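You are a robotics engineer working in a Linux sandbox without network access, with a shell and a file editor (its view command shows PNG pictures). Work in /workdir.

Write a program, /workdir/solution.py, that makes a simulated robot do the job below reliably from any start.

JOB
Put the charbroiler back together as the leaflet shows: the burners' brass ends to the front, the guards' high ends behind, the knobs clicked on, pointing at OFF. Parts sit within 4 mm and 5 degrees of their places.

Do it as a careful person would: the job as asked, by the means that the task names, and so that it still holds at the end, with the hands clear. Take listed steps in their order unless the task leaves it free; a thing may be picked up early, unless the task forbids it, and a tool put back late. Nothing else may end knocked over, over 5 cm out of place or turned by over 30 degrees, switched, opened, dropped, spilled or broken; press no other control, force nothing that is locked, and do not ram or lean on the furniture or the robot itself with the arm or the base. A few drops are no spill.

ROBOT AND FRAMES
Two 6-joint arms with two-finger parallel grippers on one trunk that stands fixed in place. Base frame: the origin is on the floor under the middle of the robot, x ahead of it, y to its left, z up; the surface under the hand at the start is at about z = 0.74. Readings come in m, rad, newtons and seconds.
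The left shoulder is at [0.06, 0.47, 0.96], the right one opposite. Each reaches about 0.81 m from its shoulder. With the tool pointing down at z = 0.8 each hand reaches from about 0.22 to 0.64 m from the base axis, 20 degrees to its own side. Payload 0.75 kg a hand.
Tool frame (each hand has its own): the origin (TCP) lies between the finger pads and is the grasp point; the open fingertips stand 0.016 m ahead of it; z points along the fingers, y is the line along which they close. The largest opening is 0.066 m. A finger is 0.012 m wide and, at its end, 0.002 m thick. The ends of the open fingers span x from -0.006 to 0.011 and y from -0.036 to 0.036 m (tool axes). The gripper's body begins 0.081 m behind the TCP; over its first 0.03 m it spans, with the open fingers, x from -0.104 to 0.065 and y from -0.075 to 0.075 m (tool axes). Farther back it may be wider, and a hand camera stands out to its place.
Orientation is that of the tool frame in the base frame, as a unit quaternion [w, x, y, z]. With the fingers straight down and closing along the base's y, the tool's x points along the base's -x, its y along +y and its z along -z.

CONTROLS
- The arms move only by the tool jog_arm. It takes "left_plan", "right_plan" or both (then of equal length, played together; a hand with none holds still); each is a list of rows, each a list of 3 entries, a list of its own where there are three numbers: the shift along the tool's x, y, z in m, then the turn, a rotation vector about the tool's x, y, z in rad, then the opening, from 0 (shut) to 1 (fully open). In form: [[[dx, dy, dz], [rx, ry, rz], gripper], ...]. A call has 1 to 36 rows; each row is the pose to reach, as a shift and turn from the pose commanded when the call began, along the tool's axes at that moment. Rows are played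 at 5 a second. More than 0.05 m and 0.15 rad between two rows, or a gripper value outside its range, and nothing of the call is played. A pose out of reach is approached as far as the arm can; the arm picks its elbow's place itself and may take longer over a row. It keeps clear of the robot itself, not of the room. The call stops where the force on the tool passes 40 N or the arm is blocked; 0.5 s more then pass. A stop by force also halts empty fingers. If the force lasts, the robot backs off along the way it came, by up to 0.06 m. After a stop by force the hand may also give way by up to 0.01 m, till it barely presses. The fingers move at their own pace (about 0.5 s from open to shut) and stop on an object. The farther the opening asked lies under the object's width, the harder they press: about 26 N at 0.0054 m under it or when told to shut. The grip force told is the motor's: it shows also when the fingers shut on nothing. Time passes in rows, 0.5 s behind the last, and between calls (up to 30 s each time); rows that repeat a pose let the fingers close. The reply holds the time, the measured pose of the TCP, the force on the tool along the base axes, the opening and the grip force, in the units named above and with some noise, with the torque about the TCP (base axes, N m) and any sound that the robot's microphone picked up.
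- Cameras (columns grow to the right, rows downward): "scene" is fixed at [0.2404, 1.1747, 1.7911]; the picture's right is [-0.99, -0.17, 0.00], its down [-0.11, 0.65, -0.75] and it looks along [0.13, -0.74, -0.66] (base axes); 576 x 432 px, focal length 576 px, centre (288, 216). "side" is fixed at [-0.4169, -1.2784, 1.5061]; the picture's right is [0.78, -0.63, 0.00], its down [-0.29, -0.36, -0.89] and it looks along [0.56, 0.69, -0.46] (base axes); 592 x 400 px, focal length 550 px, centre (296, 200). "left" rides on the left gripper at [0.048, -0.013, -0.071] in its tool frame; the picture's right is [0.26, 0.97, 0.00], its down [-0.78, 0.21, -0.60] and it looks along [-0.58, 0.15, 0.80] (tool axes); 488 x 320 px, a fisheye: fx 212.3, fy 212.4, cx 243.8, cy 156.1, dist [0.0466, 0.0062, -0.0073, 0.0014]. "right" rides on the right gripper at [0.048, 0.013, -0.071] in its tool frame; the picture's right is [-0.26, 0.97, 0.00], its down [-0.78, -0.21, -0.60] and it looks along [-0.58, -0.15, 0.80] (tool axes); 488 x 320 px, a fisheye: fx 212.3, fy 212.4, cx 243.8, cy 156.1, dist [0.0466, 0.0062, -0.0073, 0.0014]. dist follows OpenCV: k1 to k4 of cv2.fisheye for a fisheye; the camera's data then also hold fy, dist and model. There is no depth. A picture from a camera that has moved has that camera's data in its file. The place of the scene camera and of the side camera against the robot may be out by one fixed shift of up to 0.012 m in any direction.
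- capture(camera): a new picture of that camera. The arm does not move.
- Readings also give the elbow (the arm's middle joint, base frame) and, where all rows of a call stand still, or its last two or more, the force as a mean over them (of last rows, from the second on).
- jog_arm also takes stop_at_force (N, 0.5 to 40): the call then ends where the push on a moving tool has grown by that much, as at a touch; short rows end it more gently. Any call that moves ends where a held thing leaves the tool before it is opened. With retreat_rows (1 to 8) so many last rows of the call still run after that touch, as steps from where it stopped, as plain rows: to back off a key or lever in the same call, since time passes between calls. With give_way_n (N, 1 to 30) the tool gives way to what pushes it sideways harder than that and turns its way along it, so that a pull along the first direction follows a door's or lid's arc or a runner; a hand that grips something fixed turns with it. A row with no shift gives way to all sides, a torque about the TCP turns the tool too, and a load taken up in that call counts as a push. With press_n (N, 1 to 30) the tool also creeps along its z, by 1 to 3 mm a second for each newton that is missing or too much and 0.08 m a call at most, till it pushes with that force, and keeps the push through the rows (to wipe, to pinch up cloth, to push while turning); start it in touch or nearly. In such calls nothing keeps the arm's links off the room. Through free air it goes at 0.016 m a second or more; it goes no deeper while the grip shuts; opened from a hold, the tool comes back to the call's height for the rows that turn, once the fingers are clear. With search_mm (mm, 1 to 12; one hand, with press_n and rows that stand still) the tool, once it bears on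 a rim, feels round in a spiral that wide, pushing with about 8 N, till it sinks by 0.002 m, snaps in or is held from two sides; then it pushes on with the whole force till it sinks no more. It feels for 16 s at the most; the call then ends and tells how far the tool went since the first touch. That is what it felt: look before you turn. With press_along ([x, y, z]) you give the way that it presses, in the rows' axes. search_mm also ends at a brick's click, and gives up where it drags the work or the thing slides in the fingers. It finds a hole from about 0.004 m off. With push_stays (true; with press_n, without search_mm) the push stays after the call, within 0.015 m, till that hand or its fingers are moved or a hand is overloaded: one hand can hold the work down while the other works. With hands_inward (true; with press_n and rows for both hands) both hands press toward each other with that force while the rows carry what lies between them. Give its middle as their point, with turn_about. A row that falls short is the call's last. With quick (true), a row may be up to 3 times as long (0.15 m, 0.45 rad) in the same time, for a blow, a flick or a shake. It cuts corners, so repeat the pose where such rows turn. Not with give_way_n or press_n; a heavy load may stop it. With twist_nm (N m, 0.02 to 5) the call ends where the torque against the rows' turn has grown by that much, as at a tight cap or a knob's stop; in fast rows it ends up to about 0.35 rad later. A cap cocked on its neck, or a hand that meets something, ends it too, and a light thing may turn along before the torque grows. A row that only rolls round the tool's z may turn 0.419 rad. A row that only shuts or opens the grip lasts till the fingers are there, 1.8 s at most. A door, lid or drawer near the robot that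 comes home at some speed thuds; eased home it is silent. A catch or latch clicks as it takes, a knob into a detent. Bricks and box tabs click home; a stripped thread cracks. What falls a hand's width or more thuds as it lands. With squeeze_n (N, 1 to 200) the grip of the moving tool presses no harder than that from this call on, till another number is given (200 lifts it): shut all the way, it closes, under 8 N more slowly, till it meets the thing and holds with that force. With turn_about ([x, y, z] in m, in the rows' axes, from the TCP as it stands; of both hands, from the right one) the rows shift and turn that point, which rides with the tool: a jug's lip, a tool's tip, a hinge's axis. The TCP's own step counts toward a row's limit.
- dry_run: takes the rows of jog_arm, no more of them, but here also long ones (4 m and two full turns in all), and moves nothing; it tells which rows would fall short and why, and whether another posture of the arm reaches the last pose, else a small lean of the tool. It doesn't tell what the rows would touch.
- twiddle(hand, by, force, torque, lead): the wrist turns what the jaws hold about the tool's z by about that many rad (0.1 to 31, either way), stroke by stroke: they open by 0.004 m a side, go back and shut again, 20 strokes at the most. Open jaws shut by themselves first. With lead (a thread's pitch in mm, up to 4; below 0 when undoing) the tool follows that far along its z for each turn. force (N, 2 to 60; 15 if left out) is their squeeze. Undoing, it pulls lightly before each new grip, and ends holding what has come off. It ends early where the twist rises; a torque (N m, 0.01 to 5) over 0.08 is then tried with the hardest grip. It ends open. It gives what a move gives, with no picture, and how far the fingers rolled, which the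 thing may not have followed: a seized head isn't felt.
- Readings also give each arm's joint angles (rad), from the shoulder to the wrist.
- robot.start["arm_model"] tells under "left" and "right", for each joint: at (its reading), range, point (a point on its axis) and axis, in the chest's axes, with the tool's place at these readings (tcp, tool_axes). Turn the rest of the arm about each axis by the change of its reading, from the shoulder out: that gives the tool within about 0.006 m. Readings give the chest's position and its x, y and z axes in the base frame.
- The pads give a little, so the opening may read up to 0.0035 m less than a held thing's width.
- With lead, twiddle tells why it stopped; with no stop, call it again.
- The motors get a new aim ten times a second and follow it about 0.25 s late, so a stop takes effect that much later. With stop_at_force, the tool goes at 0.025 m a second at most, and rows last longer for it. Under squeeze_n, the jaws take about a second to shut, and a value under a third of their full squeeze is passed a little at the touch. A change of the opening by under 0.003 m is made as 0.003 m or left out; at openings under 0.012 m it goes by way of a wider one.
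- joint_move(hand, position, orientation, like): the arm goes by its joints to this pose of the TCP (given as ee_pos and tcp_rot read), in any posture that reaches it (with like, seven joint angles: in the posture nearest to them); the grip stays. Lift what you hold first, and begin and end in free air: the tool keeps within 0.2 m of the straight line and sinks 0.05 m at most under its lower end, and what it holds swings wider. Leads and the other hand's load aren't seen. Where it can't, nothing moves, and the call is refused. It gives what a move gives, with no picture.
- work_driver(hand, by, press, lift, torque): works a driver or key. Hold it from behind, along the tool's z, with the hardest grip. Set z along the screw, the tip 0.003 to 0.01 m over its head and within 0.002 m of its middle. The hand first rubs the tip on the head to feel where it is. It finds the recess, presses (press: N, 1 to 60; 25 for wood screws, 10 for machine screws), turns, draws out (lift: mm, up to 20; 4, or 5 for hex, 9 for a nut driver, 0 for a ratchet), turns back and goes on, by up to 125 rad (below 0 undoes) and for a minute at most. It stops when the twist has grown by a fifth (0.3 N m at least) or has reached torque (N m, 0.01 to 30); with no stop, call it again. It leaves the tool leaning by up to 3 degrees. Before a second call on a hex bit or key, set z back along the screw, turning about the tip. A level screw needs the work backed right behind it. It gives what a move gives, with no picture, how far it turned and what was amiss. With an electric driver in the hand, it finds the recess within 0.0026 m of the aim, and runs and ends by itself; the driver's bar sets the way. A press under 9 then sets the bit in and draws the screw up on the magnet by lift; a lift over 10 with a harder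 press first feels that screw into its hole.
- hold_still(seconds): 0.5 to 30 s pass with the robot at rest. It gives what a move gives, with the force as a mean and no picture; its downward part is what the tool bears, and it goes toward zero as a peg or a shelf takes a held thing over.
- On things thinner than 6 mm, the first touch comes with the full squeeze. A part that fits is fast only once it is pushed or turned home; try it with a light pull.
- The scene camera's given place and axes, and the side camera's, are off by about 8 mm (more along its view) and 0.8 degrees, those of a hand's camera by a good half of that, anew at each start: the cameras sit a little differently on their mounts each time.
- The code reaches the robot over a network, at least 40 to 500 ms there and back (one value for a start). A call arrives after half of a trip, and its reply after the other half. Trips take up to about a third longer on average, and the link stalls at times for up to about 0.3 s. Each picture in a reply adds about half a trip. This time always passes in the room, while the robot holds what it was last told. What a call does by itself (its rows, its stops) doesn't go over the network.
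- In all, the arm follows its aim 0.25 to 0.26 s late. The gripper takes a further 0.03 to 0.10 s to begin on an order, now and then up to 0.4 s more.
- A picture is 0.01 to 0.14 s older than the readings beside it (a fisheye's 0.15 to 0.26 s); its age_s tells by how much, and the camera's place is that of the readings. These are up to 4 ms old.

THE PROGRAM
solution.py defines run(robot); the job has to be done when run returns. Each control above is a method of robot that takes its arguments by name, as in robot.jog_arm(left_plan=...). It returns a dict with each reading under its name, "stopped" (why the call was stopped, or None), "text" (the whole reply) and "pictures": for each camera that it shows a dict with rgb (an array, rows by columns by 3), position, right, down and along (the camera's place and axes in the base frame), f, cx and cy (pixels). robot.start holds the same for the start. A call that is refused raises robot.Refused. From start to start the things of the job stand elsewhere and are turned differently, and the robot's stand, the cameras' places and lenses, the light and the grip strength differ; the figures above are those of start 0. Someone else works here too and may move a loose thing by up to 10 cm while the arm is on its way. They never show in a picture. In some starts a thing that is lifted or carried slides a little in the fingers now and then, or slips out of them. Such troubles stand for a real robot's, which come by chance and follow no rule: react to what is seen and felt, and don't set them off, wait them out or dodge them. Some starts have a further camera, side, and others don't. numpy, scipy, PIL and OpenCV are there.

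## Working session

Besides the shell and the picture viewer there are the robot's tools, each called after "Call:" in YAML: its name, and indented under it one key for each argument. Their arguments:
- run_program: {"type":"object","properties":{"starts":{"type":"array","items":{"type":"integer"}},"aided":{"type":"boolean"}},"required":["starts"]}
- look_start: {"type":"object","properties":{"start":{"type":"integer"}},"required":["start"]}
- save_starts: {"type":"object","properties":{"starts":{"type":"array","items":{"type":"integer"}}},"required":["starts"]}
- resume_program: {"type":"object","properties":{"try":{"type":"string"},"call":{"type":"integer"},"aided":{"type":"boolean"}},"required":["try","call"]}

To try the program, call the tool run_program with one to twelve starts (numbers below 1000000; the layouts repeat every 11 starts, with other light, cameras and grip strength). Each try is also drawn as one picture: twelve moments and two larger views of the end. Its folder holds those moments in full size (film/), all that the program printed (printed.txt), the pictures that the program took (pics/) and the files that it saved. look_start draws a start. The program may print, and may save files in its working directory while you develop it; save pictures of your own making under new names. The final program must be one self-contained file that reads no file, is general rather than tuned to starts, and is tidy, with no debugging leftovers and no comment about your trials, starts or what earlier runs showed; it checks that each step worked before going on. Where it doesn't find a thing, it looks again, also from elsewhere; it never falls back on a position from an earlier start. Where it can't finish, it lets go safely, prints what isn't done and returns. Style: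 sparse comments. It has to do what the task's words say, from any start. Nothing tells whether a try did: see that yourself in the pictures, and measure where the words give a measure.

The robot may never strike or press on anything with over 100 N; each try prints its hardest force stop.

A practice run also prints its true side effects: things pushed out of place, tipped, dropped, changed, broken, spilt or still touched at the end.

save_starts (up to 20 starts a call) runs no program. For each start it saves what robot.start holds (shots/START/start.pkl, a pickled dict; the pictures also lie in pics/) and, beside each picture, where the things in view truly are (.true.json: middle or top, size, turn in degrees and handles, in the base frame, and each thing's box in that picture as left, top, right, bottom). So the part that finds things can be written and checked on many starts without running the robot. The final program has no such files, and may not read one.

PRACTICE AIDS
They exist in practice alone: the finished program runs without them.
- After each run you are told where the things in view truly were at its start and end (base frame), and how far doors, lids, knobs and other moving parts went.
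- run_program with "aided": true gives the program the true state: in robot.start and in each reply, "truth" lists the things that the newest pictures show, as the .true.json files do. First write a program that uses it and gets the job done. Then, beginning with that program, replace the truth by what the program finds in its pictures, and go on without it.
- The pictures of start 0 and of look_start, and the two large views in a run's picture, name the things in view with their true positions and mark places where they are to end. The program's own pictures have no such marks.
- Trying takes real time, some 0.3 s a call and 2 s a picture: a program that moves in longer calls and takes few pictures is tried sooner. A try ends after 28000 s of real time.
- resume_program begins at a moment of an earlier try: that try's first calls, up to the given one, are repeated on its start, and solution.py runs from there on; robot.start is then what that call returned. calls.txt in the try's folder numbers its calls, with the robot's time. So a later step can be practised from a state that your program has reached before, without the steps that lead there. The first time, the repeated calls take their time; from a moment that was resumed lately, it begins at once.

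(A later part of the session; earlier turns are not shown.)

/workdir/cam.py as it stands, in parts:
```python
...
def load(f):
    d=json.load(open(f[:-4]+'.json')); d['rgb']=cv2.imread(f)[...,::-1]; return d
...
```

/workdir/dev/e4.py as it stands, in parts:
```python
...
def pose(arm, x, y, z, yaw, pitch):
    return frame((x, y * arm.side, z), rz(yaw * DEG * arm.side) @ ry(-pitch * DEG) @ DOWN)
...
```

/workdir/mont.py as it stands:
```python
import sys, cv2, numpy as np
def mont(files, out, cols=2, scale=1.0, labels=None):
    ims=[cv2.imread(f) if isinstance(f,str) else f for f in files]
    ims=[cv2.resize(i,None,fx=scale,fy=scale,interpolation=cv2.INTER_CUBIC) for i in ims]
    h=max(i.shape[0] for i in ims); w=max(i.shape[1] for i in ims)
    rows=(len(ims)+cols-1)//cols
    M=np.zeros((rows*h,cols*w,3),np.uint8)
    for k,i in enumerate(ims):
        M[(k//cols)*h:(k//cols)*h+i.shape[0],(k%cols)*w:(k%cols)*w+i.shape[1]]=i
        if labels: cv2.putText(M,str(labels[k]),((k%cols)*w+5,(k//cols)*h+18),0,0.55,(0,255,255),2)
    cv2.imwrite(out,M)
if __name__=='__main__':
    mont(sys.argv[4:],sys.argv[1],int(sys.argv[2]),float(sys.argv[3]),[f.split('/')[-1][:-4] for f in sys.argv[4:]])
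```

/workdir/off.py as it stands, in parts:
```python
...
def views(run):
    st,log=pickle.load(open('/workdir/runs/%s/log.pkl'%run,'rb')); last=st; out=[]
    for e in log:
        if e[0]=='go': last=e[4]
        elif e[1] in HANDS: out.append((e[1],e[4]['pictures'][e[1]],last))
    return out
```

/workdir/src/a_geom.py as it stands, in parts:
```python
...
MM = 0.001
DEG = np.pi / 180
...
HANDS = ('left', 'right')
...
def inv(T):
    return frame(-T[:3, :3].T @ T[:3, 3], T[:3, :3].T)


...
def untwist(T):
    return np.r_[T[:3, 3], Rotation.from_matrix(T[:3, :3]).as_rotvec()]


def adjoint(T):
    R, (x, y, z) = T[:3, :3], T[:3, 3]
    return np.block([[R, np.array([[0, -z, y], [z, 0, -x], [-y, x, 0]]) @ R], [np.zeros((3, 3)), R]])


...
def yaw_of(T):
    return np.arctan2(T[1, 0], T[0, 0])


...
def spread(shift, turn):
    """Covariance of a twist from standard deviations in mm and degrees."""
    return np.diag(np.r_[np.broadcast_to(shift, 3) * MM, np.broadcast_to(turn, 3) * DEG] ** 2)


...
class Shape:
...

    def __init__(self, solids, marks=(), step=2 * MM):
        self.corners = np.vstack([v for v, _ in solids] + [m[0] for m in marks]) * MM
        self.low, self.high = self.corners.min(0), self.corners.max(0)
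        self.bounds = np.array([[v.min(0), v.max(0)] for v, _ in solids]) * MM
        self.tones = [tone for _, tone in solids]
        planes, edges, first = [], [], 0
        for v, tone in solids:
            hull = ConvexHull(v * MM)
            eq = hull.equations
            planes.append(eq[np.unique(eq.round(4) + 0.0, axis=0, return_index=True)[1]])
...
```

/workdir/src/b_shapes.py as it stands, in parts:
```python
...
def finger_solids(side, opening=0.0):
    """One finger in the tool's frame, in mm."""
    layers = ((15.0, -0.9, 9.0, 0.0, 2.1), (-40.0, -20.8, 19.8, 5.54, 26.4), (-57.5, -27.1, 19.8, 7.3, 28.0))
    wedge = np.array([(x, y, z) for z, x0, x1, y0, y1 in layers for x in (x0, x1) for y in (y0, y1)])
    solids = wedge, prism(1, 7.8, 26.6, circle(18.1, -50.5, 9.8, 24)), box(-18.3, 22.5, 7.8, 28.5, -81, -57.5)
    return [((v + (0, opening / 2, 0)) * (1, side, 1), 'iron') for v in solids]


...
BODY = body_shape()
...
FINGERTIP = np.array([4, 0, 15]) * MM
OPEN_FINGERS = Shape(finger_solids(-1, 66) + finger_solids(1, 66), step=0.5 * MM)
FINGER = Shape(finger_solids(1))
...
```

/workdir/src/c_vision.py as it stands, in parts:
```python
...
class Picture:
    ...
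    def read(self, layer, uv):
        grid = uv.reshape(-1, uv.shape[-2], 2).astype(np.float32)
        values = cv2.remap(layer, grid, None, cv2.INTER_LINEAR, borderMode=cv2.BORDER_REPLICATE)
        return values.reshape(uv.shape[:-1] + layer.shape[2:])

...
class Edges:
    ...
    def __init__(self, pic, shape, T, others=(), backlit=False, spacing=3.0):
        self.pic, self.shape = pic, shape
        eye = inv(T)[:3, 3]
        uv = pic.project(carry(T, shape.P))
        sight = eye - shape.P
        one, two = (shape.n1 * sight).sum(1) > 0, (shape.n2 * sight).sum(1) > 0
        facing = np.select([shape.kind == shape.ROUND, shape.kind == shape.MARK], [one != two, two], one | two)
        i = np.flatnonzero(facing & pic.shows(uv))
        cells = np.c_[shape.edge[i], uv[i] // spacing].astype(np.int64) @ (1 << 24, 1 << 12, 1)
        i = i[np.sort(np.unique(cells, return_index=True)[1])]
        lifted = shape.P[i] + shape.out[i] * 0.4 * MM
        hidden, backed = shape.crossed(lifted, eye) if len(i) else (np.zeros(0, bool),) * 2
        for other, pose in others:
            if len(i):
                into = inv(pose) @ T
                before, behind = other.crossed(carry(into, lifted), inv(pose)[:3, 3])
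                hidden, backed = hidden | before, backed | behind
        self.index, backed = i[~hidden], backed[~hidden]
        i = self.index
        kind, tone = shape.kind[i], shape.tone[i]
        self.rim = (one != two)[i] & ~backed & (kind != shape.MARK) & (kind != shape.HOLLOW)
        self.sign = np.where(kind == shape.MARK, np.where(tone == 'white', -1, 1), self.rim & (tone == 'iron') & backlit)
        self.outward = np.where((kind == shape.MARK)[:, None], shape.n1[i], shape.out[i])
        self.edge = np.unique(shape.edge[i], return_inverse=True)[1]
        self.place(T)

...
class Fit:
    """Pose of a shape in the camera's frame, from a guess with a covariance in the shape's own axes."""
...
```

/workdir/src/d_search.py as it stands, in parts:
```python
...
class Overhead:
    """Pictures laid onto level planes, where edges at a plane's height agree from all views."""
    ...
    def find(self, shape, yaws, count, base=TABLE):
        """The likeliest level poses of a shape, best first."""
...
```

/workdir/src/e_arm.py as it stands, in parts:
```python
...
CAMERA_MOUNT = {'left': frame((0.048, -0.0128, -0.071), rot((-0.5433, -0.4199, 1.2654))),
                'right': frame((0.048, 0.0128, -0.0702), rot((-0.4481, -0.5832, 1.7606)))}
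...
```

View /workdir/view/a.png

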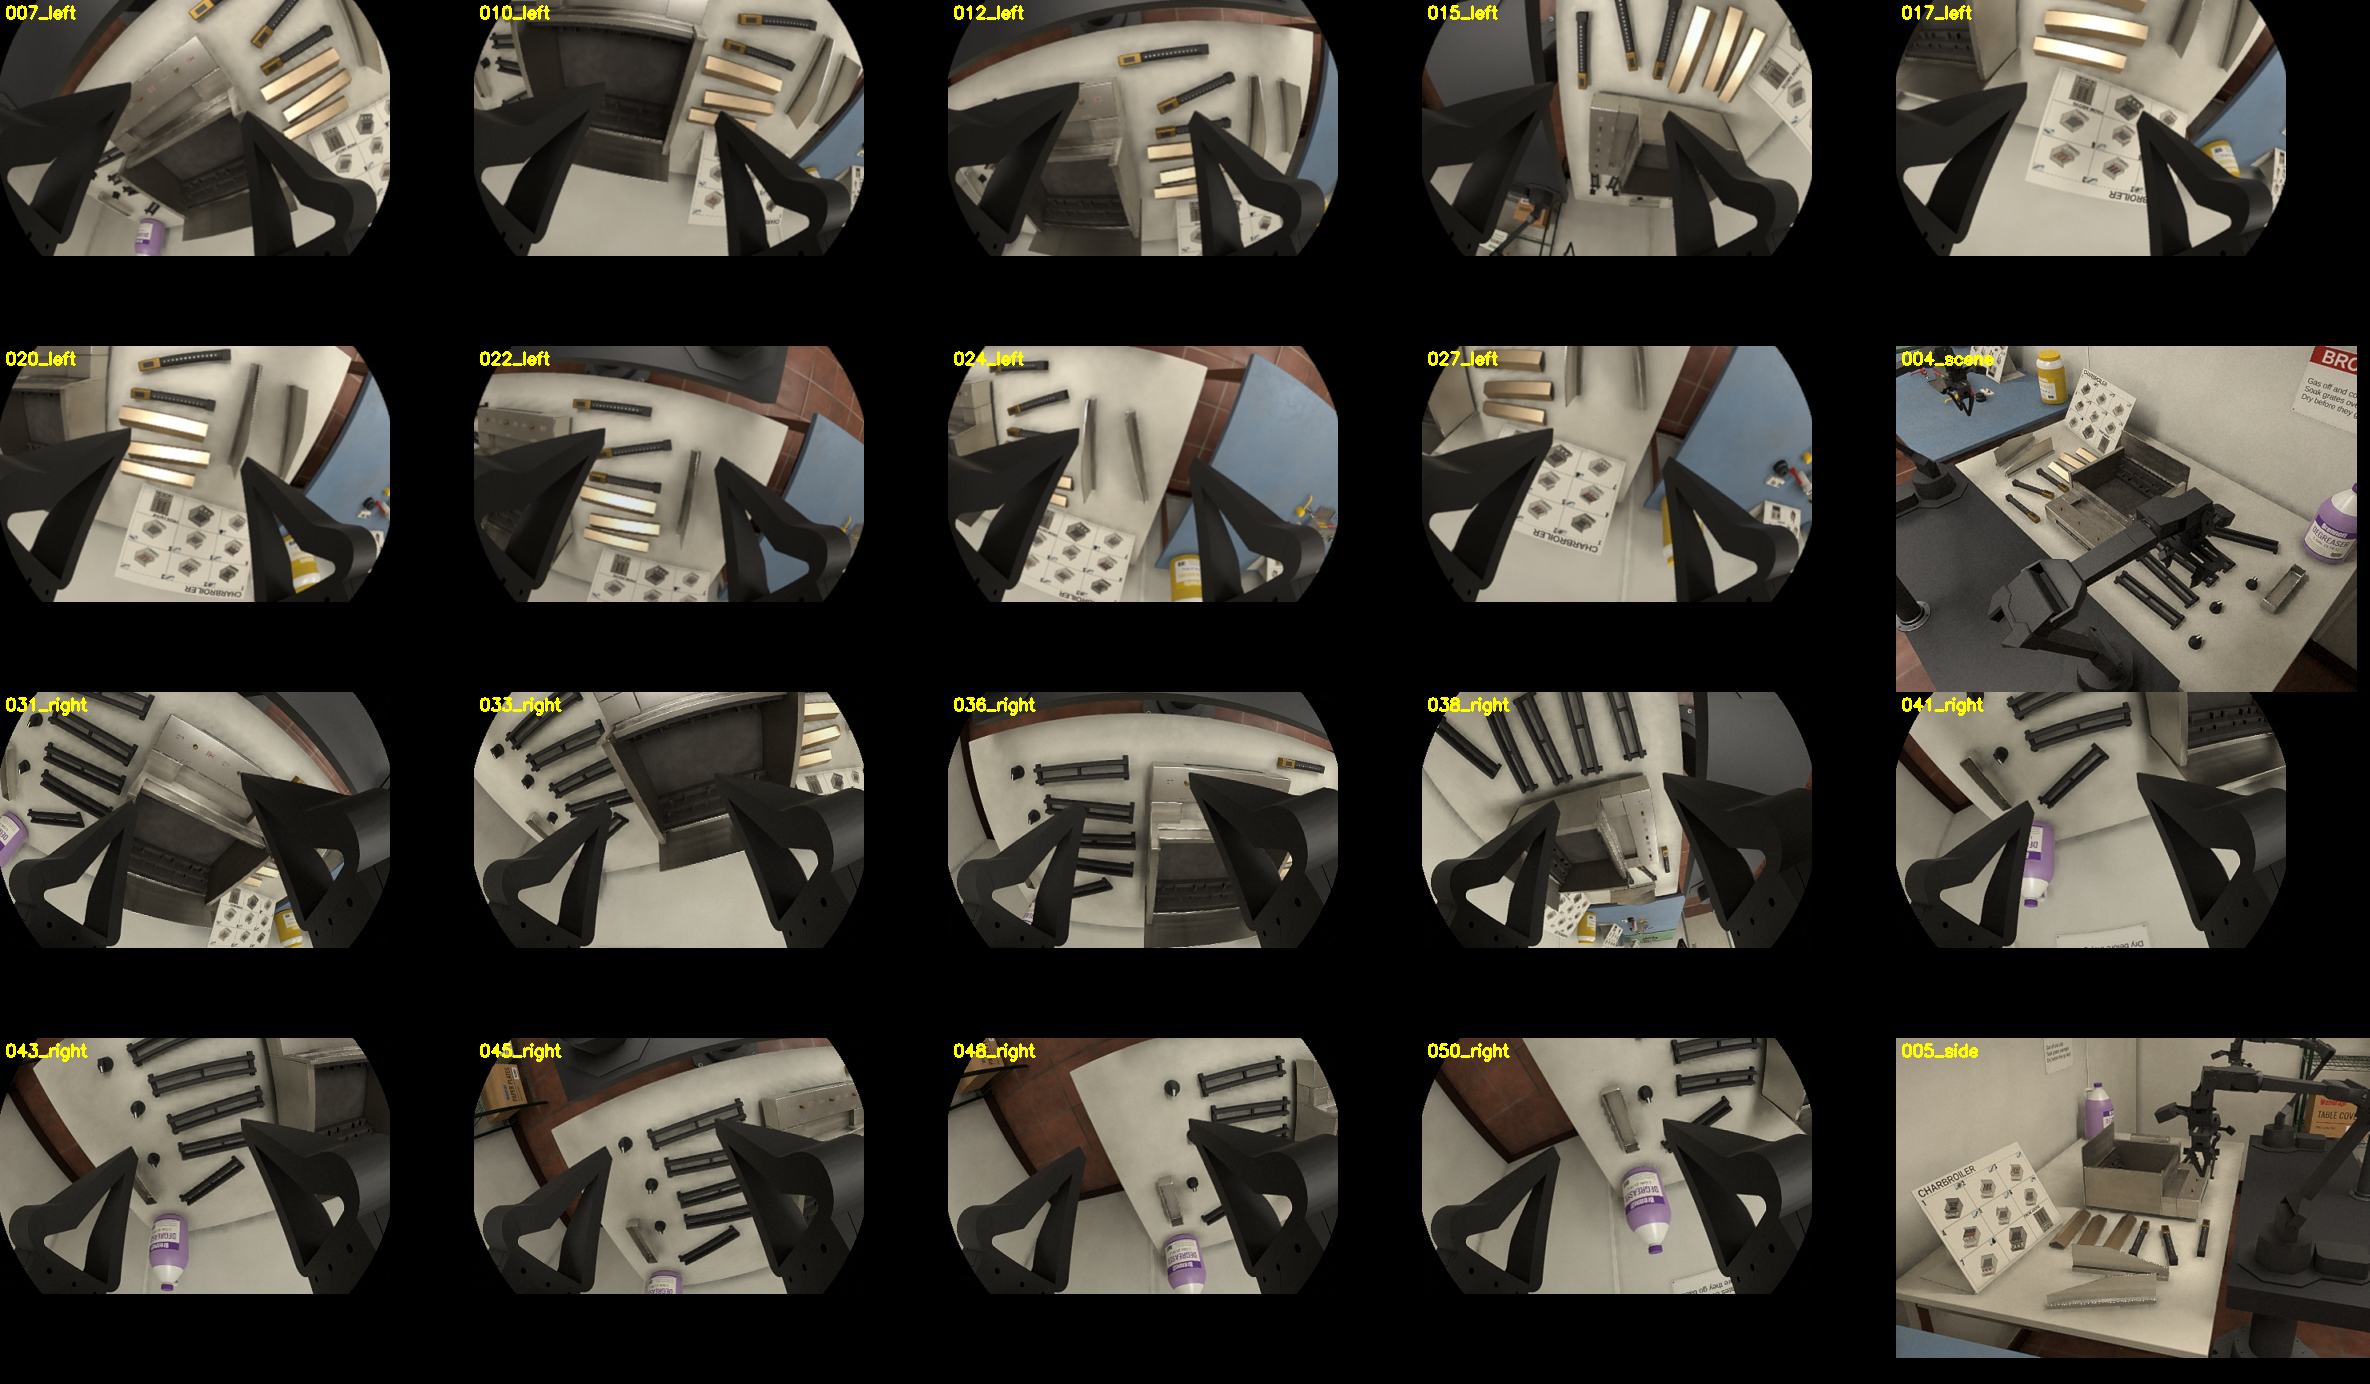

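Call:
run_program:
  starts: [4,5,6,7,8,9,10,11,12]

```text
start 4: the program ran to its end; ended at 68 s after 42 calls; force stops 0; side effects: none; picture: runs/011_start4/film.png
truly, at the start (base frame, m): tube burner middle [0.266, 0.234, 0.752], turned -9.0 degrees; flame radiant middle [0.516, 0.248, 0.753], turned -2.0 degrees; tube burner middle [0.35, 0.264, 0.752], turned -10.0 degrees; flame radiant middle [0.609, 0.263, 0.753], turned -2.0 degrees; tube burner middle [0.435, 0.287, 0.752], turned 6.0 degrees; flame radiant middle [0.684, 0.277, 0.753], turned 3.0 degrees; cast iron grate middle [0.319, -0.398, 0.752], turned -14.0 degrees; cast iron grate middle [0.436, -0.408, 0.752], turned -5.0 degrees; cast iron grate middle [0.525, -0.411, 0.752], turned 0.0 degrees; cast iron grate middle [0.607, -0.384, 0.752], turned -3.0 degrees; cast iron grate middle [0.771, -0.473, 0.752], turned 153.0 degrees; splash guard middle [0.516, 0.425, 0.781], turned -93.0 degrees; splash guard middle [0.523, 0.554, 0.781], turned -98.0 degrees; grease trough middle [0.442, -0.672, 0.76], turned -166.0 degrees; gas knob middle [0.325, -0.561, 0.755], turned -91.0 degrees; gas knob middle [0.412, -0.587, 0.755], turned 176.0 degrees
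truly, at the end (base frame, m): tube burner middle [0.266, 0.234, 0.752], turned -9.0 degrees; flame radiant middle [0.516, 0.248, 0.753], turned -2.0 degrees; tube burner middle [0.35, 0.264, 0.752], turned -10.0 degrees; flame radiant middle [0.609, 0.263, 0.753], turned -2.0 degrees; tube burner middle [0.435, 0.287, 0.752], turned 6.0 degrees; flame radiant middle [0.684, 0.277, 0.753], turned 3.0 degrees; cast iron grate middle [0.319, -0.398, 0.752], turned -14.0 degrees; cast iron grate middle [0.436, -0.408, 0.752], turned -5.0 degrees; cast iron grate middle [0.525, -0.411, 0.752], turned 0.0 degrees; cast iron grate middle [0.607, -0.384, 0.752], turned -3.0 degrees; cast iron grate middle [0.771, -0.473, 0.752], turned 153.0 degrees; splash guard middle [0.516, 0.425, 0.781], turned -93.0 degrees; splash guard middle [0.523, 0.554, 0.781], turned -98.0 degrees; grease trough middle [0.442, -0.672, 0.76], turned -166.0 degrees; gas knob middle [0.325, -0.561, 0.755], turned -91.0 degrees; gas knob middle [0.412, -0.587, 0.755], turned 176.0 degrees

start 5: the program ran to its end; ended at 62 s after 42 calls; force stops 0; side effects: none; picture: runs/011_start5/film.png
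truly, at the start (base frame, m): tube burner middle [0.264, 0.413, 0.752], turned 11.0 degrees; flame radiant middle [0.47, 0.36, 0.753], turned 0.0 degrees; tube burner middle [0.337, 0.391, 0.752], turned -1.0 degrees; flame radiant middle [0.563, 0.355, 0.753], turned -1.0 degrees; tube burner middle [0.39, 0.332, 0.752], turned 7.0 degrees; flame radiant middle [0.658, 0.344, 0.753], turned -2.0 degrees; cast iron grate middle [0.257, -0.324, 0.752], turned -14.0 degrees; cast iron grate middle [0.378, -0.315, 0.752], turned 4.0 degrees; cast iron grate middle [0.474, -0.302, 0.752], turned -1.0 degrees; cast iron grate middle [0.555, -0.303, 0.752], turned 3.0 degrees; cast iron grate middle [0.697, -0.304, 0.752], turned 21.0 degrees; splash guard middle [0.457, 0.551, 0.781], turned -103.0 degrees; splash guard middle [0.439, 0.67, 0.781], turned -100.0 degrees; grease trough middle [0.698, -0.546, 0.76], turned 89.0 degrees; gas knob middle [0.334, -0.548, 0.755], turned -69.0 degrees; gas knob middle [0.397, -0.505, 0.755], turned -80.0 degrees
truly, at the end (base frame, m): tube burner middle [0.264, 0.413, 0.752], turned 11.0 degrees; flame radiant middle [0.47, 0.36, 0.753], turned 0.0 degrees; tube burner middle [0.337, 0.391, 0.752], turned -1.0 degrees; flame radiant middle [0.563, 0.355, 0.753], turned -1.0 degrees; tube burner middle [0.39, 0.332, 0.752], turned 7.0 degrees; flame radiant middle [0.658, 0.344, 0.753], turned -2.0 degrees; cast iron grate middle [0.257, -0.324, 0.752], turned -14.0 degrees; cast iron grate middle [0.378, -0.315, 0.752], turned 4.0 degrees; cast iron grate middle [0.474, -0.302, 0.752], turned -1.0 degrees; cast iron grate middle [0.555, -0.303, 0.752], turned 3.0 degrees; cast iron grate middle [0.697, -0.304, 0.752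], turned 21.0 degrees; splash guard middle [0.457, 0.551, 0.781], turned -103.0 degrees; splash guard middle [0.439, 0.67, 0.781], turned -100.0 degrees; grease trough middle [0.698, -0.546, 0.76], turned 89.0 degrees; gas knob middle [0.334, -0.548, 0.755], turned -69.0 degrees; gas knob middle [0.397, -0.505, 0.755], turned -80.0 degrees

start 6: the program ran to its end; ended at 63 s after 42 calls; force stops 0; side effects: none; picture: runs/011_start6/film.png
truly, at the start (base frame, m): tube burner middle [0.263, 0.283, 0.752], turned 171.0 degrees; flame radiant middle [0.473, 0.283, 0.753], turned -1.0 degrees; tube burner middle [0.343, 0.322, 0.752], turned -2.0 degrees; flame radiant middle [0.548, 0.3, 0.753], turned -2.0 degrees; tube burner middle [0.405, 0.297, 0.752], turned 6.0 degrees; flame radiant middle [0.652, 0.382, 0.753], turned 12.0 degrees; cast iron grate middle [0.236, -0.345, 0.752], turned -1.0 degrees; cast iron grate middle [0.36, -0.356, 0.752], turned 8.0 degrees; cast iron grate middle [0.472, -0.344, 0.752], turned -7.0 degrees; cast iron grate middle [0.699, -0.322, 0.752], turned 93.0 degrees; cast iron grate middle [0.697, -0.423, 0.752], turned 97.0 degrees; splash guard middle [0.418, 0.48, 0.781], turned -93.0 degrees; splash guard middle [0.426, 0.543, 0.781], turned -89.0 degrees; grease trough middle [0.609, -0.603, 0.76], turned -15.0 degrees; gas knob middle [0.244, -0.509, 0.755], turned -144.0 degrees; gas knob middle [0.38, -0.572, 0.755], turned 119.0 degrees
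truly, at the end (base frame, m): tube burner middle [0.263, 0.283, 0.752], turned 171.0 degrees; flame radiant middle [0.473, 0.283, 0.753], turned -1.0 degrees; tube burner middle [0.343, 0.322, 0.752], turned -2.0 degrees; flame radiant middle [0.548, 0.3, 0.753], turned -2.0 degrees; tube burner middle [0.405, 0.297, 0.752], turned 6.0 degrees; flame radiant middle [0.652, 0.382, 0.753], turned 12.0 degrees; cast iron grate middle [0.236, -0.345, 0.752], turned -1.0 degrees; cast iron grate middle [0.36, -0.356, 0.752], turned 8.0 degrees; cast iron grate middle [0.472, -0.344, 0.752], turned -7.0 degrees; cast iron grate middle [0.699, -0.322, 0.752], turned 93.0 degrees; cast iron grate middle [0.697, -0.423, 0.752], turned 97.0 degrees; splash guard middle [0.418, 0.48, 0.781], turned -93.0 degrees; splash guard middle [0.426, 0.543, 0.781], turned -89.0 degrees; grease trough middle [0.609, -0.603, 0.76], turned -15.0 degrees; gas knob middle [0.244, -0.509, 0.755], turned -144.0 degrees; gas knob middle [0.38, -0.572, 0.755], turned 119.0 degrees

start 7: the program ran to its end; ended at 69 s after 42 calls; force stops 0; side effects: none; picture: runs/011_start7/film.png
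truly, at the start (base frame, m): tube burner middle [0.243, 0.202, 0.752], turned -1.0 degrees; flame radiant middle [0.525, 0.209, 0.753], turned 3.0 degrees; tube burner middle [0.397, 0.243, 0.752], turned 0.0 degrees; flame radiant middle [0.611, 0.183, 0.753], turned 5.0 degrees; tube burner middle [0.448, 0.224, 0.752], turned -5.0 degrees; flame radiant middle [0.702, 0.22, 0.753], turned -1.0 degrees; cast iron grate middle [0.33, -0.451, 0.752], turned 11.0 degrees; cast iron grate middle [0.432, -0.432, 0.752], turned 2.0 degrees; cast iron grate middle [0.514, -0.468, 0.752], turned -2.0 degrees; cast iron grate middle [0.62, -0.445, 0.752], turned -4.0 degrees; cast iron grate middle [0.769, -0.457, 0.752], turned -9.0 degrees; splash guard middle [0.568, 0.373, 0.781], turned -84.0 degrees; splash guard middle [0.467, 0.457, 0.781], turned -85.0 degrees; grease trough middle [0.588, -0.708, 0.76], turned -94.0 degrees; gas knob middle [0.283, -0.617, 0.755], turned 109.0 degrees; gas knob middle [0.423, -0.627, 0.755], turned -123.0 degrees
truly, at the end (base frame, m): tube burner middle [0.243, 0.202, 0.752], turned -1.0 degrees; flame radiant middle [0.525, 0.209, 0.753], turned 3.0 degrees; tube burner middle [0.397, 0.243, 0.752], turned 0.0 degrees; flame radiant middle [0.611, 0.183, 0.753], turned 5.0 degrees; tube burner middle [0.448, 0.224, 0.752], turned -5.0 degrees; flame radiant middle [0.702, 0.22, 0.753], turned -1.0 degrees; cast iron grate middle [0.33, -0.451, 0.752], turned 11.0 degrees; cast iron grate middle [0.432, -0.432, 0.752], turned 2.0 degrees; cast iron grate middle [0.514, -0.468, 0.752], turned -2.0 degrees; cast iron grate middle [0.62, -0.445, 0.752], turned -4.0 degrees; cast iron grate middle [0.769, -0.457, 0.752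], turned -9.0 degrees; splash guard middle [0.568, 0.373, 0.781], turned -84.0 degrees; splash guard middle [0.467, 0.457, 0.781], turned -85.0 degrees; grease trough middle [0.588, -0.708, 0.76], turned -94.0 degrees; gas knob middle [0.283, -0.617, 0.755], turned 109.0 degrees; gas knob middle [0.423, -0.627, 0.755], turned -123.0 degrees

start 8: the program ran to its end; ended at 64 s after 42 calls; force stops 0; side effects: none; picture: runs/011_start8/film.png
truly, at the start (base frame, m): tube burner middle [0.307, 0.322, 0.752], turned 2.0 degrees; flame radiant middle [0.522, 0.364, 0.753], turned -5.0 degrees; tube burner middle [0.387, 0.345, 0.752], turned -4.0 degrees; flame radiant middle [0.604, 0.335, 0.753], turned 3.0 degrees; tube burner middle [0.45, 0.371, 0.752], turned 3.0 degrees; flame radiant middle [0.699, 0.343, 0.753], turned 6.0 degrees; cast iron grate middle [0.281, -0.293, 0.752], turned 164.0 degrees; cast iron grate middle [0.414, -0.3, 0.752], turned -3.0 degrees; cast iron grate middle [0.511, -0.307, 0.752], turned -5.0 degrees; cast iron grate middle [0.641, -0.29, 0.752], turned -164.0 degrees; cast iron grate middle [0.769, -0.313, 0.752], turned 9.0 degrees; splash guard middle [0.528, 0.516, 0.781], turned -90.0 degrees; splash guard middle [0.544, 0.64, 0.781], turned -130.0 degrees; grease trough middle [0.654, -0.486, 0.76], turned 176.0 degrees; gas knob middle [0.364, -0.475, 0.755], turned -72.0 degrees; gas knob middle [0.494, -0.55, 0.755], turned -112.0 degrees
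truly, at the end (base frame, m): tube burner middle [0.307, 0.322, 0.752], turned 2.0 degrees; flame radiant middle [0.522, 0.364, 0.753], turned -5.0 degrees; tube burner middle [0.387, 0.345, 0.752], turned -4.0 degrees; flame radiant middle [0.604, 0.335, 0.753], turned 3.0 degrees; tube burner middle [0.45, 0.371, 0.752], turned 3.0 degrees; flame radiant middle [0.699, 0.343, 0.753], turned 6.0 degrees; cast iron grate middle [0.281, -0.293, 0.752], turned 164.0 degrees; cast iron grate middle [0.414, -0.3, 0.752], turned -3.0 degrees; cast iron grate middle [0.511, -0.307, 0.752], turned -5.0 degrees; cast iron grate middle [0.641, -0.29, 0.752], turned -164.0 degrees; cast iron grate middle [0.769, -0.313, 0.752], turned 9.0 degrees; splash guard middle [0.528, 0.516, 0.781], turned -90.0 degrees; splash guard middle [0.544, 0.64, 0.781], turned -130.0 degrees; grease trough middle [0.654, -0.486, 0.76], turned 176.0 degrees; gas knob middle [0.364, -0.475, 0.755], turned -72.0 degrees; gas knob middle [0.494, -0.55, 0.755], turned -112.0 degrees

start 9: the program ran to its end; ended at 63 s after 42 calls; force stops 0; side effects: none; picture: runs/011_start9/film.png
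truly, at the start (base frame, m): tube burner middle [0.259, 0.4, 0.752], turned 13.0 degrees; flame radiant middle [0.48, 0.339, 0.753], turned -1.0 degrees; tube burner middle [0.335, 0.333, 0.752], turned 2.0 degrees; flame radiant middle [0.555, 0.37, 0.753], turned -3.0 degrees; tube burner middle [0.4, 0.347, 0.752], turned -2.0 degrees; flame radiant middle [0.671, 0.358, 0.753], turned -3.0 degrees; cast iron grate middle [0.274, -0.329, 0.752], turned 1.0 degrees; cast iron grate middle [0.365, -0.306, 0.752], turned -5.0 degrees; cast iron grate middle [0.466, -0.286, 0.752], turned 4.0 degrees; cast iron grate middle [0.56, -0.31, 0.752], turned 0.0 degrees; cast iron grate middle [0.752, -0.357, 0.752], turned -87.0 degrees; splash guard middle [0.471, 0.527, 0.781], turned -91.0 degrees; splash guard middle [0.556, 0.594, 0.781], turned -81.0 degrees; grease trough middle [0.671, -0.553, 0.76], turned -131.0 degrees; gas knob middle [0.294, -0.531, 0.755], turned -43.0 degrees; gas knob middle [0.361, -0.515, 0.755], turned -108.0 degrees
truly, at the end (base frame, m): tube burner middle [0.259, 0.4, 0.752], turned 13.0 degrees; flame radiant middle [0.48, 0.339, 0.753], turned -1.0 degrees; tube burner middle [0.335, 0.333, 0.752], turned 2.0 degrees; flame radiant middle [0.555, 0.37, 0.753], turned -3.0 degrees; tube burner middle [0.4, 0.347, 0.752], turned -2.0 degrees; flame radiant middle [0.671, 0.358, 0.753], turned -3.0 degrees; cast iron grate middle [0.274, -0.329, 0.752], turned 1.0 degrees; cast iron grate middle [0.365, -0.306, 0.752], turned -5.0 degrees; cast iron grate middle [0.466, -0.286, 0.752], turned 4.0 degrees; cast iron grate middle [0.56, -0.31, 0.752], turned 0.0 degrees; cast iron grate middle [0.752, -0.357, 0.752], turned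 -87.0 degrees; splash guard middle [0.471, 0.527, 0.781], turned -91.0 degrees; splash guard middle [0.556, 0.594, 0.781], turned -81.0 degrees; grease trough middle [0.671, -0.553, 0.76], turned -131.0 degrees; gas knob middle [0.294, -0.531, 0.755], turned -43.0 degrees; gas knob middle [0.361, -0.515, 0.755], turned -108.0 degrees

start 10: the program ran to its end; ended at 61 s after 42 calls; force stops 0; side effects: none; picture: runs/011_start10/film.png
truly, at the start (base frame, m): tube burner middle [0.253, 0.328, 0.752], turned 21.0 degrees; flame radiant middle [0.476, 0.312, 0.753], turned -5.0 degrees; tube burner middle [0.33, 0.31, 0.752], turned 0.0 degrees; flame radiant middle [0.565, 0.293, 0.753], turned 4.0 degrees; tube burner middle [0.395, 0.317, 0.752], turned 9.0 degrees; flame radiant middle [0.661, 0.279, 0.753], turned 1.0 degrees; cast iron grate middle [0.231, -0.341, 0.752], turned 10.0 degrees; cast iron grate middle [0.361, -0.356, 0.752], turned 8.0 degrees; cast iron grate middle [0.483, -0.349, 0.752], turned -2.0 degrees; cast iron grate middle [0.56, -0.36, 0.752], turned 0.0 degrees; cast iron grate middle [0.745, -0.377, 0.752], turned 53.0 degrees; splash guard middle [0.384, 0.483, 0.781], turned -92.0 degrees; splash guard middle [0.501, 0.576, 0.781], turned -92.0 degrees; grease trough middle [0.528, -0.652, 0.76], turned -165.0 degrees; gas knob middle [0.297, -0.572, 0.755], turned -158.0 degrees; gas knob middle [0.384, -0.552, 0.755], turned -92.0 degrees
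truly, at the end (base frame, m): tube burner middle [0.253, 0.328, 0.752], turned 21.0 degrees; flame radiant middle [0.476, 0.312, 0.753], turned -5.0 degrees; tube burner middle [0.33, 0.31, 0.752], turned 0.0 degrees; flame radiant middle [0.565, 0.293, 0.753], turned 4.0 degrees; tube burner middle [0.395, 0.317, 0.752], turned 9.0 degrees; flame radiant middle [0.661, 0.279, 0.753], turned 1.0 degrees; cast iron grate middle [0.231, -0.341, 0.752], turned 10.0 degrees; cast iron grate middle [0.361, -0.356, 0.752], turned 8.0 degrees; cast iron grate middle [0.483, -0.349, 0.752], turned -2.0 degrees; cast iron grate middle [0.56, -0.36, 0.752], turned 0.0 degrees; cast iron grate middle [0.745, -0.377, 0.752], turned 53.0 degrees; splash guard middle [0.384, 0.483, 0.781], turned -92.0 degrees; splash guard middle [0.501, 0.576, 0.781], turned -92.0 degrees; grease trough middle [0.528, -0.652, 0.76], turned -165.0 degrees; gas knob middle [0.297, -0.572, 0.755], turned -158.0 degrees; gas knob middle [0.384, -0.552, 0.755], turned -92.0 degrees

start 11: the program ran to its end; ended at 66 s after 42 calls; force stops 0; side effects: none; picture: runs/011_start11/film.png
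truly, at the start (base frame, m): tube burner middle [0.237, 0.181, 0.752], turned -20.0 degrees; flame radiant middle [0.477, 0.206, 0.753], turned -3.0 degrees; tube burner middle [0.328, 0.224, 0.752], turned -9.0 degrees; flame radiant middle [0.56, 0.234, 0.753], turned 1.0 degrees; tube burner middle [0.406, 0.188, 0.752], turned 3.0 degrees; flame radiant middle [0.652, 0.233, 0.753], turned -169.0 degrees; cast iron grate middle [0.282, -0.463, 0.752], turned 10.0 degrees; cast iron grate middle [0.38, -0.46, 0.752], turned 0.0 degrees; cast iron grate middle [0.472, -0.457, 0.752], turned -2.0 degrees; cast iron grate middle [0.615, -0.457, 0.752], turned 2.0 degrees; cast iron grate middle [0.743, -0.365, 0.752], turned -160.0 degrees; splash guard middle [0.389, 0.393, 0.781], turned -93.0 degrees; splash guard middle [0.561, 0.514, 0.781], turned 57.0 degrees; grease trough middle [0.542, -0.752, 0.76], turned 164.0 degrees; gas knob middle [0.332, -0.68, 0.755], turned -136.0 degrees; gas knob middle [0.392, -0.64, 0.755], turned -90.0 degrees
truly, at the end (base frame, m): tube burner middle [0.237, 0.181, 0.752], turned -20.0 degrees; flame radiant middle [0.477, 0.206, 0.753], turned -3.0 degrees; tube burner middle [0.328, 0.224, 0.752], turned -9.0 degrees; flame radiant middle [0.56, 0.234, 0.753], turned 1.0 degrees; tube burner middle [0.406, 0.188, 0.752], turned 3.0 degrees; flame radiant middle [0.652, 0.233, 0.753], turned -169.0 degrees; cast iron grate middle [0.282, -0.463, 0.752], turned 10.0 degrees; cast iron grate middle [0.38, -0.46, 0.752], turned 0.0 degrees; cast iron grate middle [0.472, -0.457, 0.752], turned -2.0 degrees; cast iron grate middle [0.615, -0.457, 0.752], turned 2.0 degrees; cast iron grate middle [0.743, -0.365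, 0.752], turned -160.0 degrees; splash guard middle [0.389, 0.393, 0.781], turned -93.0 degrees; splash guard middle [0.561, 0.514, 0.781], turned 57.0 degrees; grease trough middle [0.542, -0.752, 0.76], turned 164.0 degrees; gas knob middle [0.332, -0.68, 0.755], turned -136.0 degrees; gas knob middle [0.392, -0.64, 0.755], turned -90.0 degrees

start 12: the program ran to its end; ended at 70 s after 42 calls; force stops 0; side effects: none; picture: runs/011_start12/film.png
truly, at the start (base frame, m): tube burner middle [0.245, 0.263, 0.752], turned 27.0 degrees; flame radiant middle [0.474, 0.268, 0.753], turned -2.0 degrees; tube burner middle [0.343, 0.282, 0.752], turned -4.0 degrees; flame radiant middle [0.598, 0.252, 0.753], turned -4.0 degrees; tube burner middle [0.412, 0.251, 0.752], turned -1.0 degrees; flame radiant middle [0.678, 0.281, 0.753], turned 0.0 degrees; cast iron grate middle [0.263, -0.386, 0.752], turned 16.0 degrees; cast iron grate middle [0.374, -0.42, 0.752], turned -1.0 degrees; cast iron grate middle [0.467, -0.388, 0.752], turned 8.0 degrees; cast iron grate middle [0.573, -0.45, 0.752], turned 4.0 degrees; cast iron grate middle [0.698, -0.442, 0.752], turned 14.0 degrees; splash guard middle [0.441, 0.417, 0.781], turned -91.0 degrees; splash guard middle [0.367, 0.533, 0.781], turned -92.0 degrees; grease trough middle [0.625, -0.686, 0.76], turned -145.0 degrees; gas knob middle [0.267, -0.552, 0.755], turned -175.0 degrees; gas knob middle [0.35, -0.628, 0.755], turned -92.0 degrees
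truly, at the end (base frame, m): tube burner middle [0.245, 0.263, 0.752], turned 27.0 degrees; flame radiant middle [0.474, 0.268, 0.753], turned -2.0 degrees; tube burner middle [0.343, 0.282, 0.752], turned -4.0 degrees; flame radiant middle [0.598, 0.252, 0.753], turned -4.0 degrees; tube burner middle [0.412, 0.251, 0.752], turned -1.0 degrees; flame radiant middle [0.678, 0.281, 0.753], turned 0.0 degrees; cast iron grate middle [0.263, -0.386, 0.752], turned 16.0 degrees; cast iron grate middle [0.374, -0.42, 0.752], turned -1.0 degrees; cast iron grate middle [0.467, -0.388, 0.752], turned 8.0 degrees; cast iron grate middle [0.573, -0.45, 0.752], turned 4.0 degrees; cast iron grate middle [0.698, -0.442, 0.752], turned 14.0 degrees; splash guard middle [0.441, 0.417, 0.781], turned -91.0 degrees; splash guard middle [0.367, 0.533, 0.781], turned -92.0 degrees; grease trough middle [0.625, -0.686, 0.76], turned -145.0 degrees; gas knob middle [0.267, -0.552, 0.755], turned -175.0 degrees; gas knob middle [0.35, -0.628, 0.755], turned -92.0 degrees
```

```bash
cd /workdir; ls runs; ls runs/011_start4 runs/011_start4/film runs/011_start4/pics | head -40
```

```text
002_start1
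003_start0
004_start0
005_start0
008_start1
009_start0
010_start2
010_start3
011_start10
011_start11
011_start12
011_start4
011_start5
011_start6
011_start7
011_start8
011_start9
runs/011_start4:
calls.txt
film
film.png
log.pkl
pics
printed.txt
solution.py

runs/011_start4/film:
00_0s.png
01_7s.png
02_7s.png
03_21s.png
04_28s.png
05_33s.png
06_38s.png
07_45s.png
08_51s.png
09_63s.png
10_68s.png
11_68s.png

runs/011_start4/pics:
000_left.json
000_left.png
000_right.json
000_right.png
000_scene.json
000_scene.png
000_side.json
000_side.png
004_scene.json
004_scene.png
005_side.json
005_side.png
007_left.json
007_left.png
010_left.json
010_left.png
```

```bash
cd /workdir && python - <<'E'
import re
s=open('src/a_geom.py').read()
s=s.replace("def __init__(self, solids, marks=(), step=2 * MM):\n","def __init__(self, solids, marks=(), step=2 * MM, outline_only=False):\n        self.outline_only = outline_only\n")
open('src/a_geom.py','w').write(s)
s=open('src/b_shapes.py').read()
s=s.replace("finger_solids(1, 66), step=0.5 * MM)","finger_solids(1, 66), step=0.5 * MM, outline_only=True)")
open('src/b_shapes.py','w').write(s)
s=open('src/c_vision.py').read()
s=s.replace("""        self.index, backed = i[~hidden], backed[~hidden]
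        i = self.index
        kind, tone = shape.kind[i], shape.tone[i]
        self.rim = (one != two)[i] & ~backed & (kind != shape.MARK) & (kind != shape.HOLLOW)
""","""        rim = (one != two)[i] & ~backed & np.isin(shape.kind[i], (shape.CREASE, shape.ROUND))
        keep = ~hidden & (rim | (not shape.outline_only))
        self.index, self.rim = i[keep], rim[keep]
        i = self.index
        kind, tone = shape.kind[i], shape.tone[i]
""")
open('src/c_vision.py','w').write(s)
E
cat >> off.py <<'E'
def surveys():
    return {int(d.split('start')[1]):d for d in sorted(glob.glob('/workdir/runs/01[01]_start*'))}
E
cat > t.py <<'E'
exec(open('off.py').read())
for n,d in sorted(surveys().items()):
    st,log=pickle.load(open(d+'/log.pkl','rb'))
    out=[]
    for c,q,p in log:
        if c in('scene','side'):
            t=time.time(); pic=Picture(p)
            C=Overhead([(pic,pic.pose)],(.15,.95),(-.5,.5),3*MM).find(BODY,np.arange(-9,10,3)*DEG,10)
            fs=[Fit(pic,BODY,inv(pic.pose)@T,spread((7,7,15),(1,1,2.5)),tries=2000,runs=1) for _,T in C]
            k=int(np.argmax([f.support for f in fs])); T=pic.pose@fs[k].pose
            out.append('%s k%d %s sup %s %.1fs'%(c,k,np.r_[T[:3,3],yaw_of(T)/DEG],np.sort([f.support for f in fs])[::-1][:4].round(2),time.time()-t))
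    print(n,' | '.join(out))
    for h in HANDS:
        E=[];S=[]
        for c,q,p in log:
            if c==h:
                A=adjoint(CAMERA_MOUNT[h]); f=Fit(Picture(p),OPEN_FINGERS,inv(CAMERA_MOUNT[h]),A@spread((3,3,5.5),.35)@A.T,backlit=True)
                E.append(untwist(CAMERA_MOUNT[h]@f.pose)*[1e3,1e3,1e3,57,57,57]); S.append(f.support)
        E=np.array(E); print('   ',h,np.median(E,0).round(1),E.std(0).round(2),np.round(np.percentile(S,[0,50,100]),2))
E
python t.py
```

```text
2 scene k2 [ 0.557 -0.005  0.749 -0.018] sup [0.47 0.47 0.47 0.39] 2.1s | side k3 [ 0.542 -0.029  0.75  -0.779] sup [0.5  0.49 0.19 0.18] 1.9s
    left [-1.7 -4.5 -4.4 -0.   0.1  0.5] [0.04 0.04 0.08 0.03 0.04 0.02] [0.62 0.72 0.81]
    right [-0.4 -5.1  1.3  0.2 -0.1  0.1] [0.01 0.01 0.04 0.01 0.01 0.01] [0.6  0.7  0.84]
3 scene k6 [ 0.532 -0.024  0.75  -0.091] sup [0.56 0.55 0.55 0.23] 2.4s | side k0 [ 0.515 -0.018  0.75  -0.038] sup [0.61 0.6  0.4  0.34] 1.5s
    left [-6.8  5.9  9.2 -0.3  0.1  0.1] [0.03 0.02 0.03 0.03 0.04 0.05] [0.56 0.67 0.82]
    right [-2.5  4.   3.2 -0.   0.1 -0.2] [0.01 0.04 0.06 0.03 0.04 0.04] [0.61 0.69 0.8 ]
4 scene k4 [ 0.584 -0.067  0.74  -0.384] sup [0.55 0.54 0.54 0.54] 2.6s | side k8 [ 0.568 -0.059  0.742  0.286] sup [0.6 0.6 0.6 0.6] 2.2s
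    left [ 4.4  1.2 -2.9  0.4  0.1 -0.2] [0.02 0.02 0.09 0.02 0.05 0.02] [0.59 0.74 0.8 ]
    right [-0.9 -1.9  7.3 -0.  -0.2 -0.4] [0.02 0.02 0.04 0.03 0.03 0.02] [0.61 0.66 0.79]
5 scene k5 [ 0.518  0.026  0.731 -0.36 ] sup [0.49 0.49 0.48 0.48] 2.5s | side k0 [ 0.525  0.121  0.737 -2.719] sup [0.4  0.4  0.32 0.3 ] 1.5s
    left [2.9 0.1 3.9 0.2 0.  0.2] [0.04 0.02 0.06 0.02 0.04 0.03] [0.5  0.68 0.78]
    right [-2.   3.5  2.7 -0.1 -0.1 -0. ] [0.01 0.03 0.03 0.03 0.02 0.02] [0.66 0.72 0.84]
6 scene k6 [ 0.518 -0.02   0.769  0.26 ] sup [0.6 0.6 0.6 0.6] 2.2s | side k0 [ 0.516 -0.013  0.735 -0.681] sup [0.58 0.58 0.27 0.26] 1.4s
    left [-2.1 -1.1 -3.7 -0.1 -0.   0.4] [0.04 0.03 0.05 0.03 0.06 0.02] [0.62 0.73 0.83]
    right [-1.8  2.1 -1.1 -0.1 -0.  -0.1] [0.03 0.05 0.1  0.06 0.03 0.02] [0.62 0.77 0.87]
7 scene k0 [ 0.576 -0.12   0.749 -0.074] sup [0.58 0.58 0.56 0.29] 2.1s | side k3 [ 0.575 -0.123  0.752 -0.163] sup [0.53 0.36 0.35 0.23] 2.1s
    left [-5.5  0.8  6.   0.4 -0.1 -0.2] [0.04 0.02 0.05 0.02 0.02 0.02] [0.64 0.76 0.84]
    right [ 4.   1.7 -0.9 -0.   0.4 -0.2] [0.02 0.01 0.06 0.02 0.03 0.02] [0.64 0.69 0.81]
8 scene k2 [ 0.581  0.013  0.745 -1.052] sup [0.51 0.51 0.51 0.51] 2.0s | side k5 [0.576 0.022 0.739 0.294] sup [0.55 0.54 0.54 0.33] 1.6s
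    left [-0.3 -1.9 -2.2  0.3  0.  -0.2] [0.03 0.02 0.08 0.03 0.04 0.02] [0.63 0.75 0.83]
    right [-4.8  3.1 -1.8  0.3 -0.1 -0.2] [0.02 0.01 0.06 0.03 0.03 0.02] [0.63 0.72 0.83]
9 scene k1 [ 0.529  0.001  0.766 -0.051] sup [0.5  0.5  0.5  0.31] 1.7s | side k6 [ 0.526  0.017  0.749 -0.503] sup [0.47 0.47 0.47 0.31] 1.6s
    left [ 0.1 -3.4 -3.1 -0.1 -0.2  0.1] [0.02 0.02 0.05 0.01 0.03 0.02] [0.61 0.75 0.83]
    right [ 0.6  2.6  0.1 -0.2  0.3  0.1] [0.01 0.02 0.03 0.01 0.02 0.02] [0.69 0.78 0.86]
10 scene k9 [ 0.508 -0.017  0.75  -0.176] sup [0.49 0.48 0.48 0.21] 2.2s | side k0 [ 0.52  -0.03   0.75  -0.143] sup [0.58 0.57 0.57 0.57] 1.7s
    left [ 4.2 -2.1 -8.6  0.1 -0.4 -0. ] [0.01 0.04 0.11 0.04 0.02 0.02] [0.61 0.78 0.88]
    right [-0.3 -0.6  4.9 -0.1  0.1 -0.3] [0.03 0.02 0.09 0.03 0.02 0.02] [0.53 0.67 0.81]
11 scene k0 [ 0.533 -0.136  0.757 -0.679] sup [0.47 0.47 0.46 0.26] 2.0s | side k0 [ 0.503 -0.123  0.743 -0.045] sup [0.45 0.45 0.37 0.37] 1.8s
    left [1.5 1.2 1.1 0.3 0.3 0. ] [0.05 0.03 0.1  0.04 0.04 0.03] [0.56 0.7  0.81]
    right [-1.8 -1.7  2.4 -0.1  0.1 -0. ] [0.03 0.02 0.07 0.02 0.06 0.02] [0.61 0.7  0.83]
12 scene k0 [ 0.503 -0.074  0.73  -0.397] sup [0.5  0.49 0.28 0.23] 2.3s | side k6 [ 0.515 -0.067  0.744  0.289] sup [0.52 0.51 0.51 0.51] 2.3s
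    left [ 2.5  4.  -1.2  0.2 -0.  -0.1] [0.02 0.01 0.07 0.03 0.03 0.03] [0.61 0.69 0.8 ]
    right [-7.6 -2.  10.3 -0.1  0.2  0.4] [0.86 0.68 1.64 0.05 0.1  0.15] [0.35 0.68 0.83]
```

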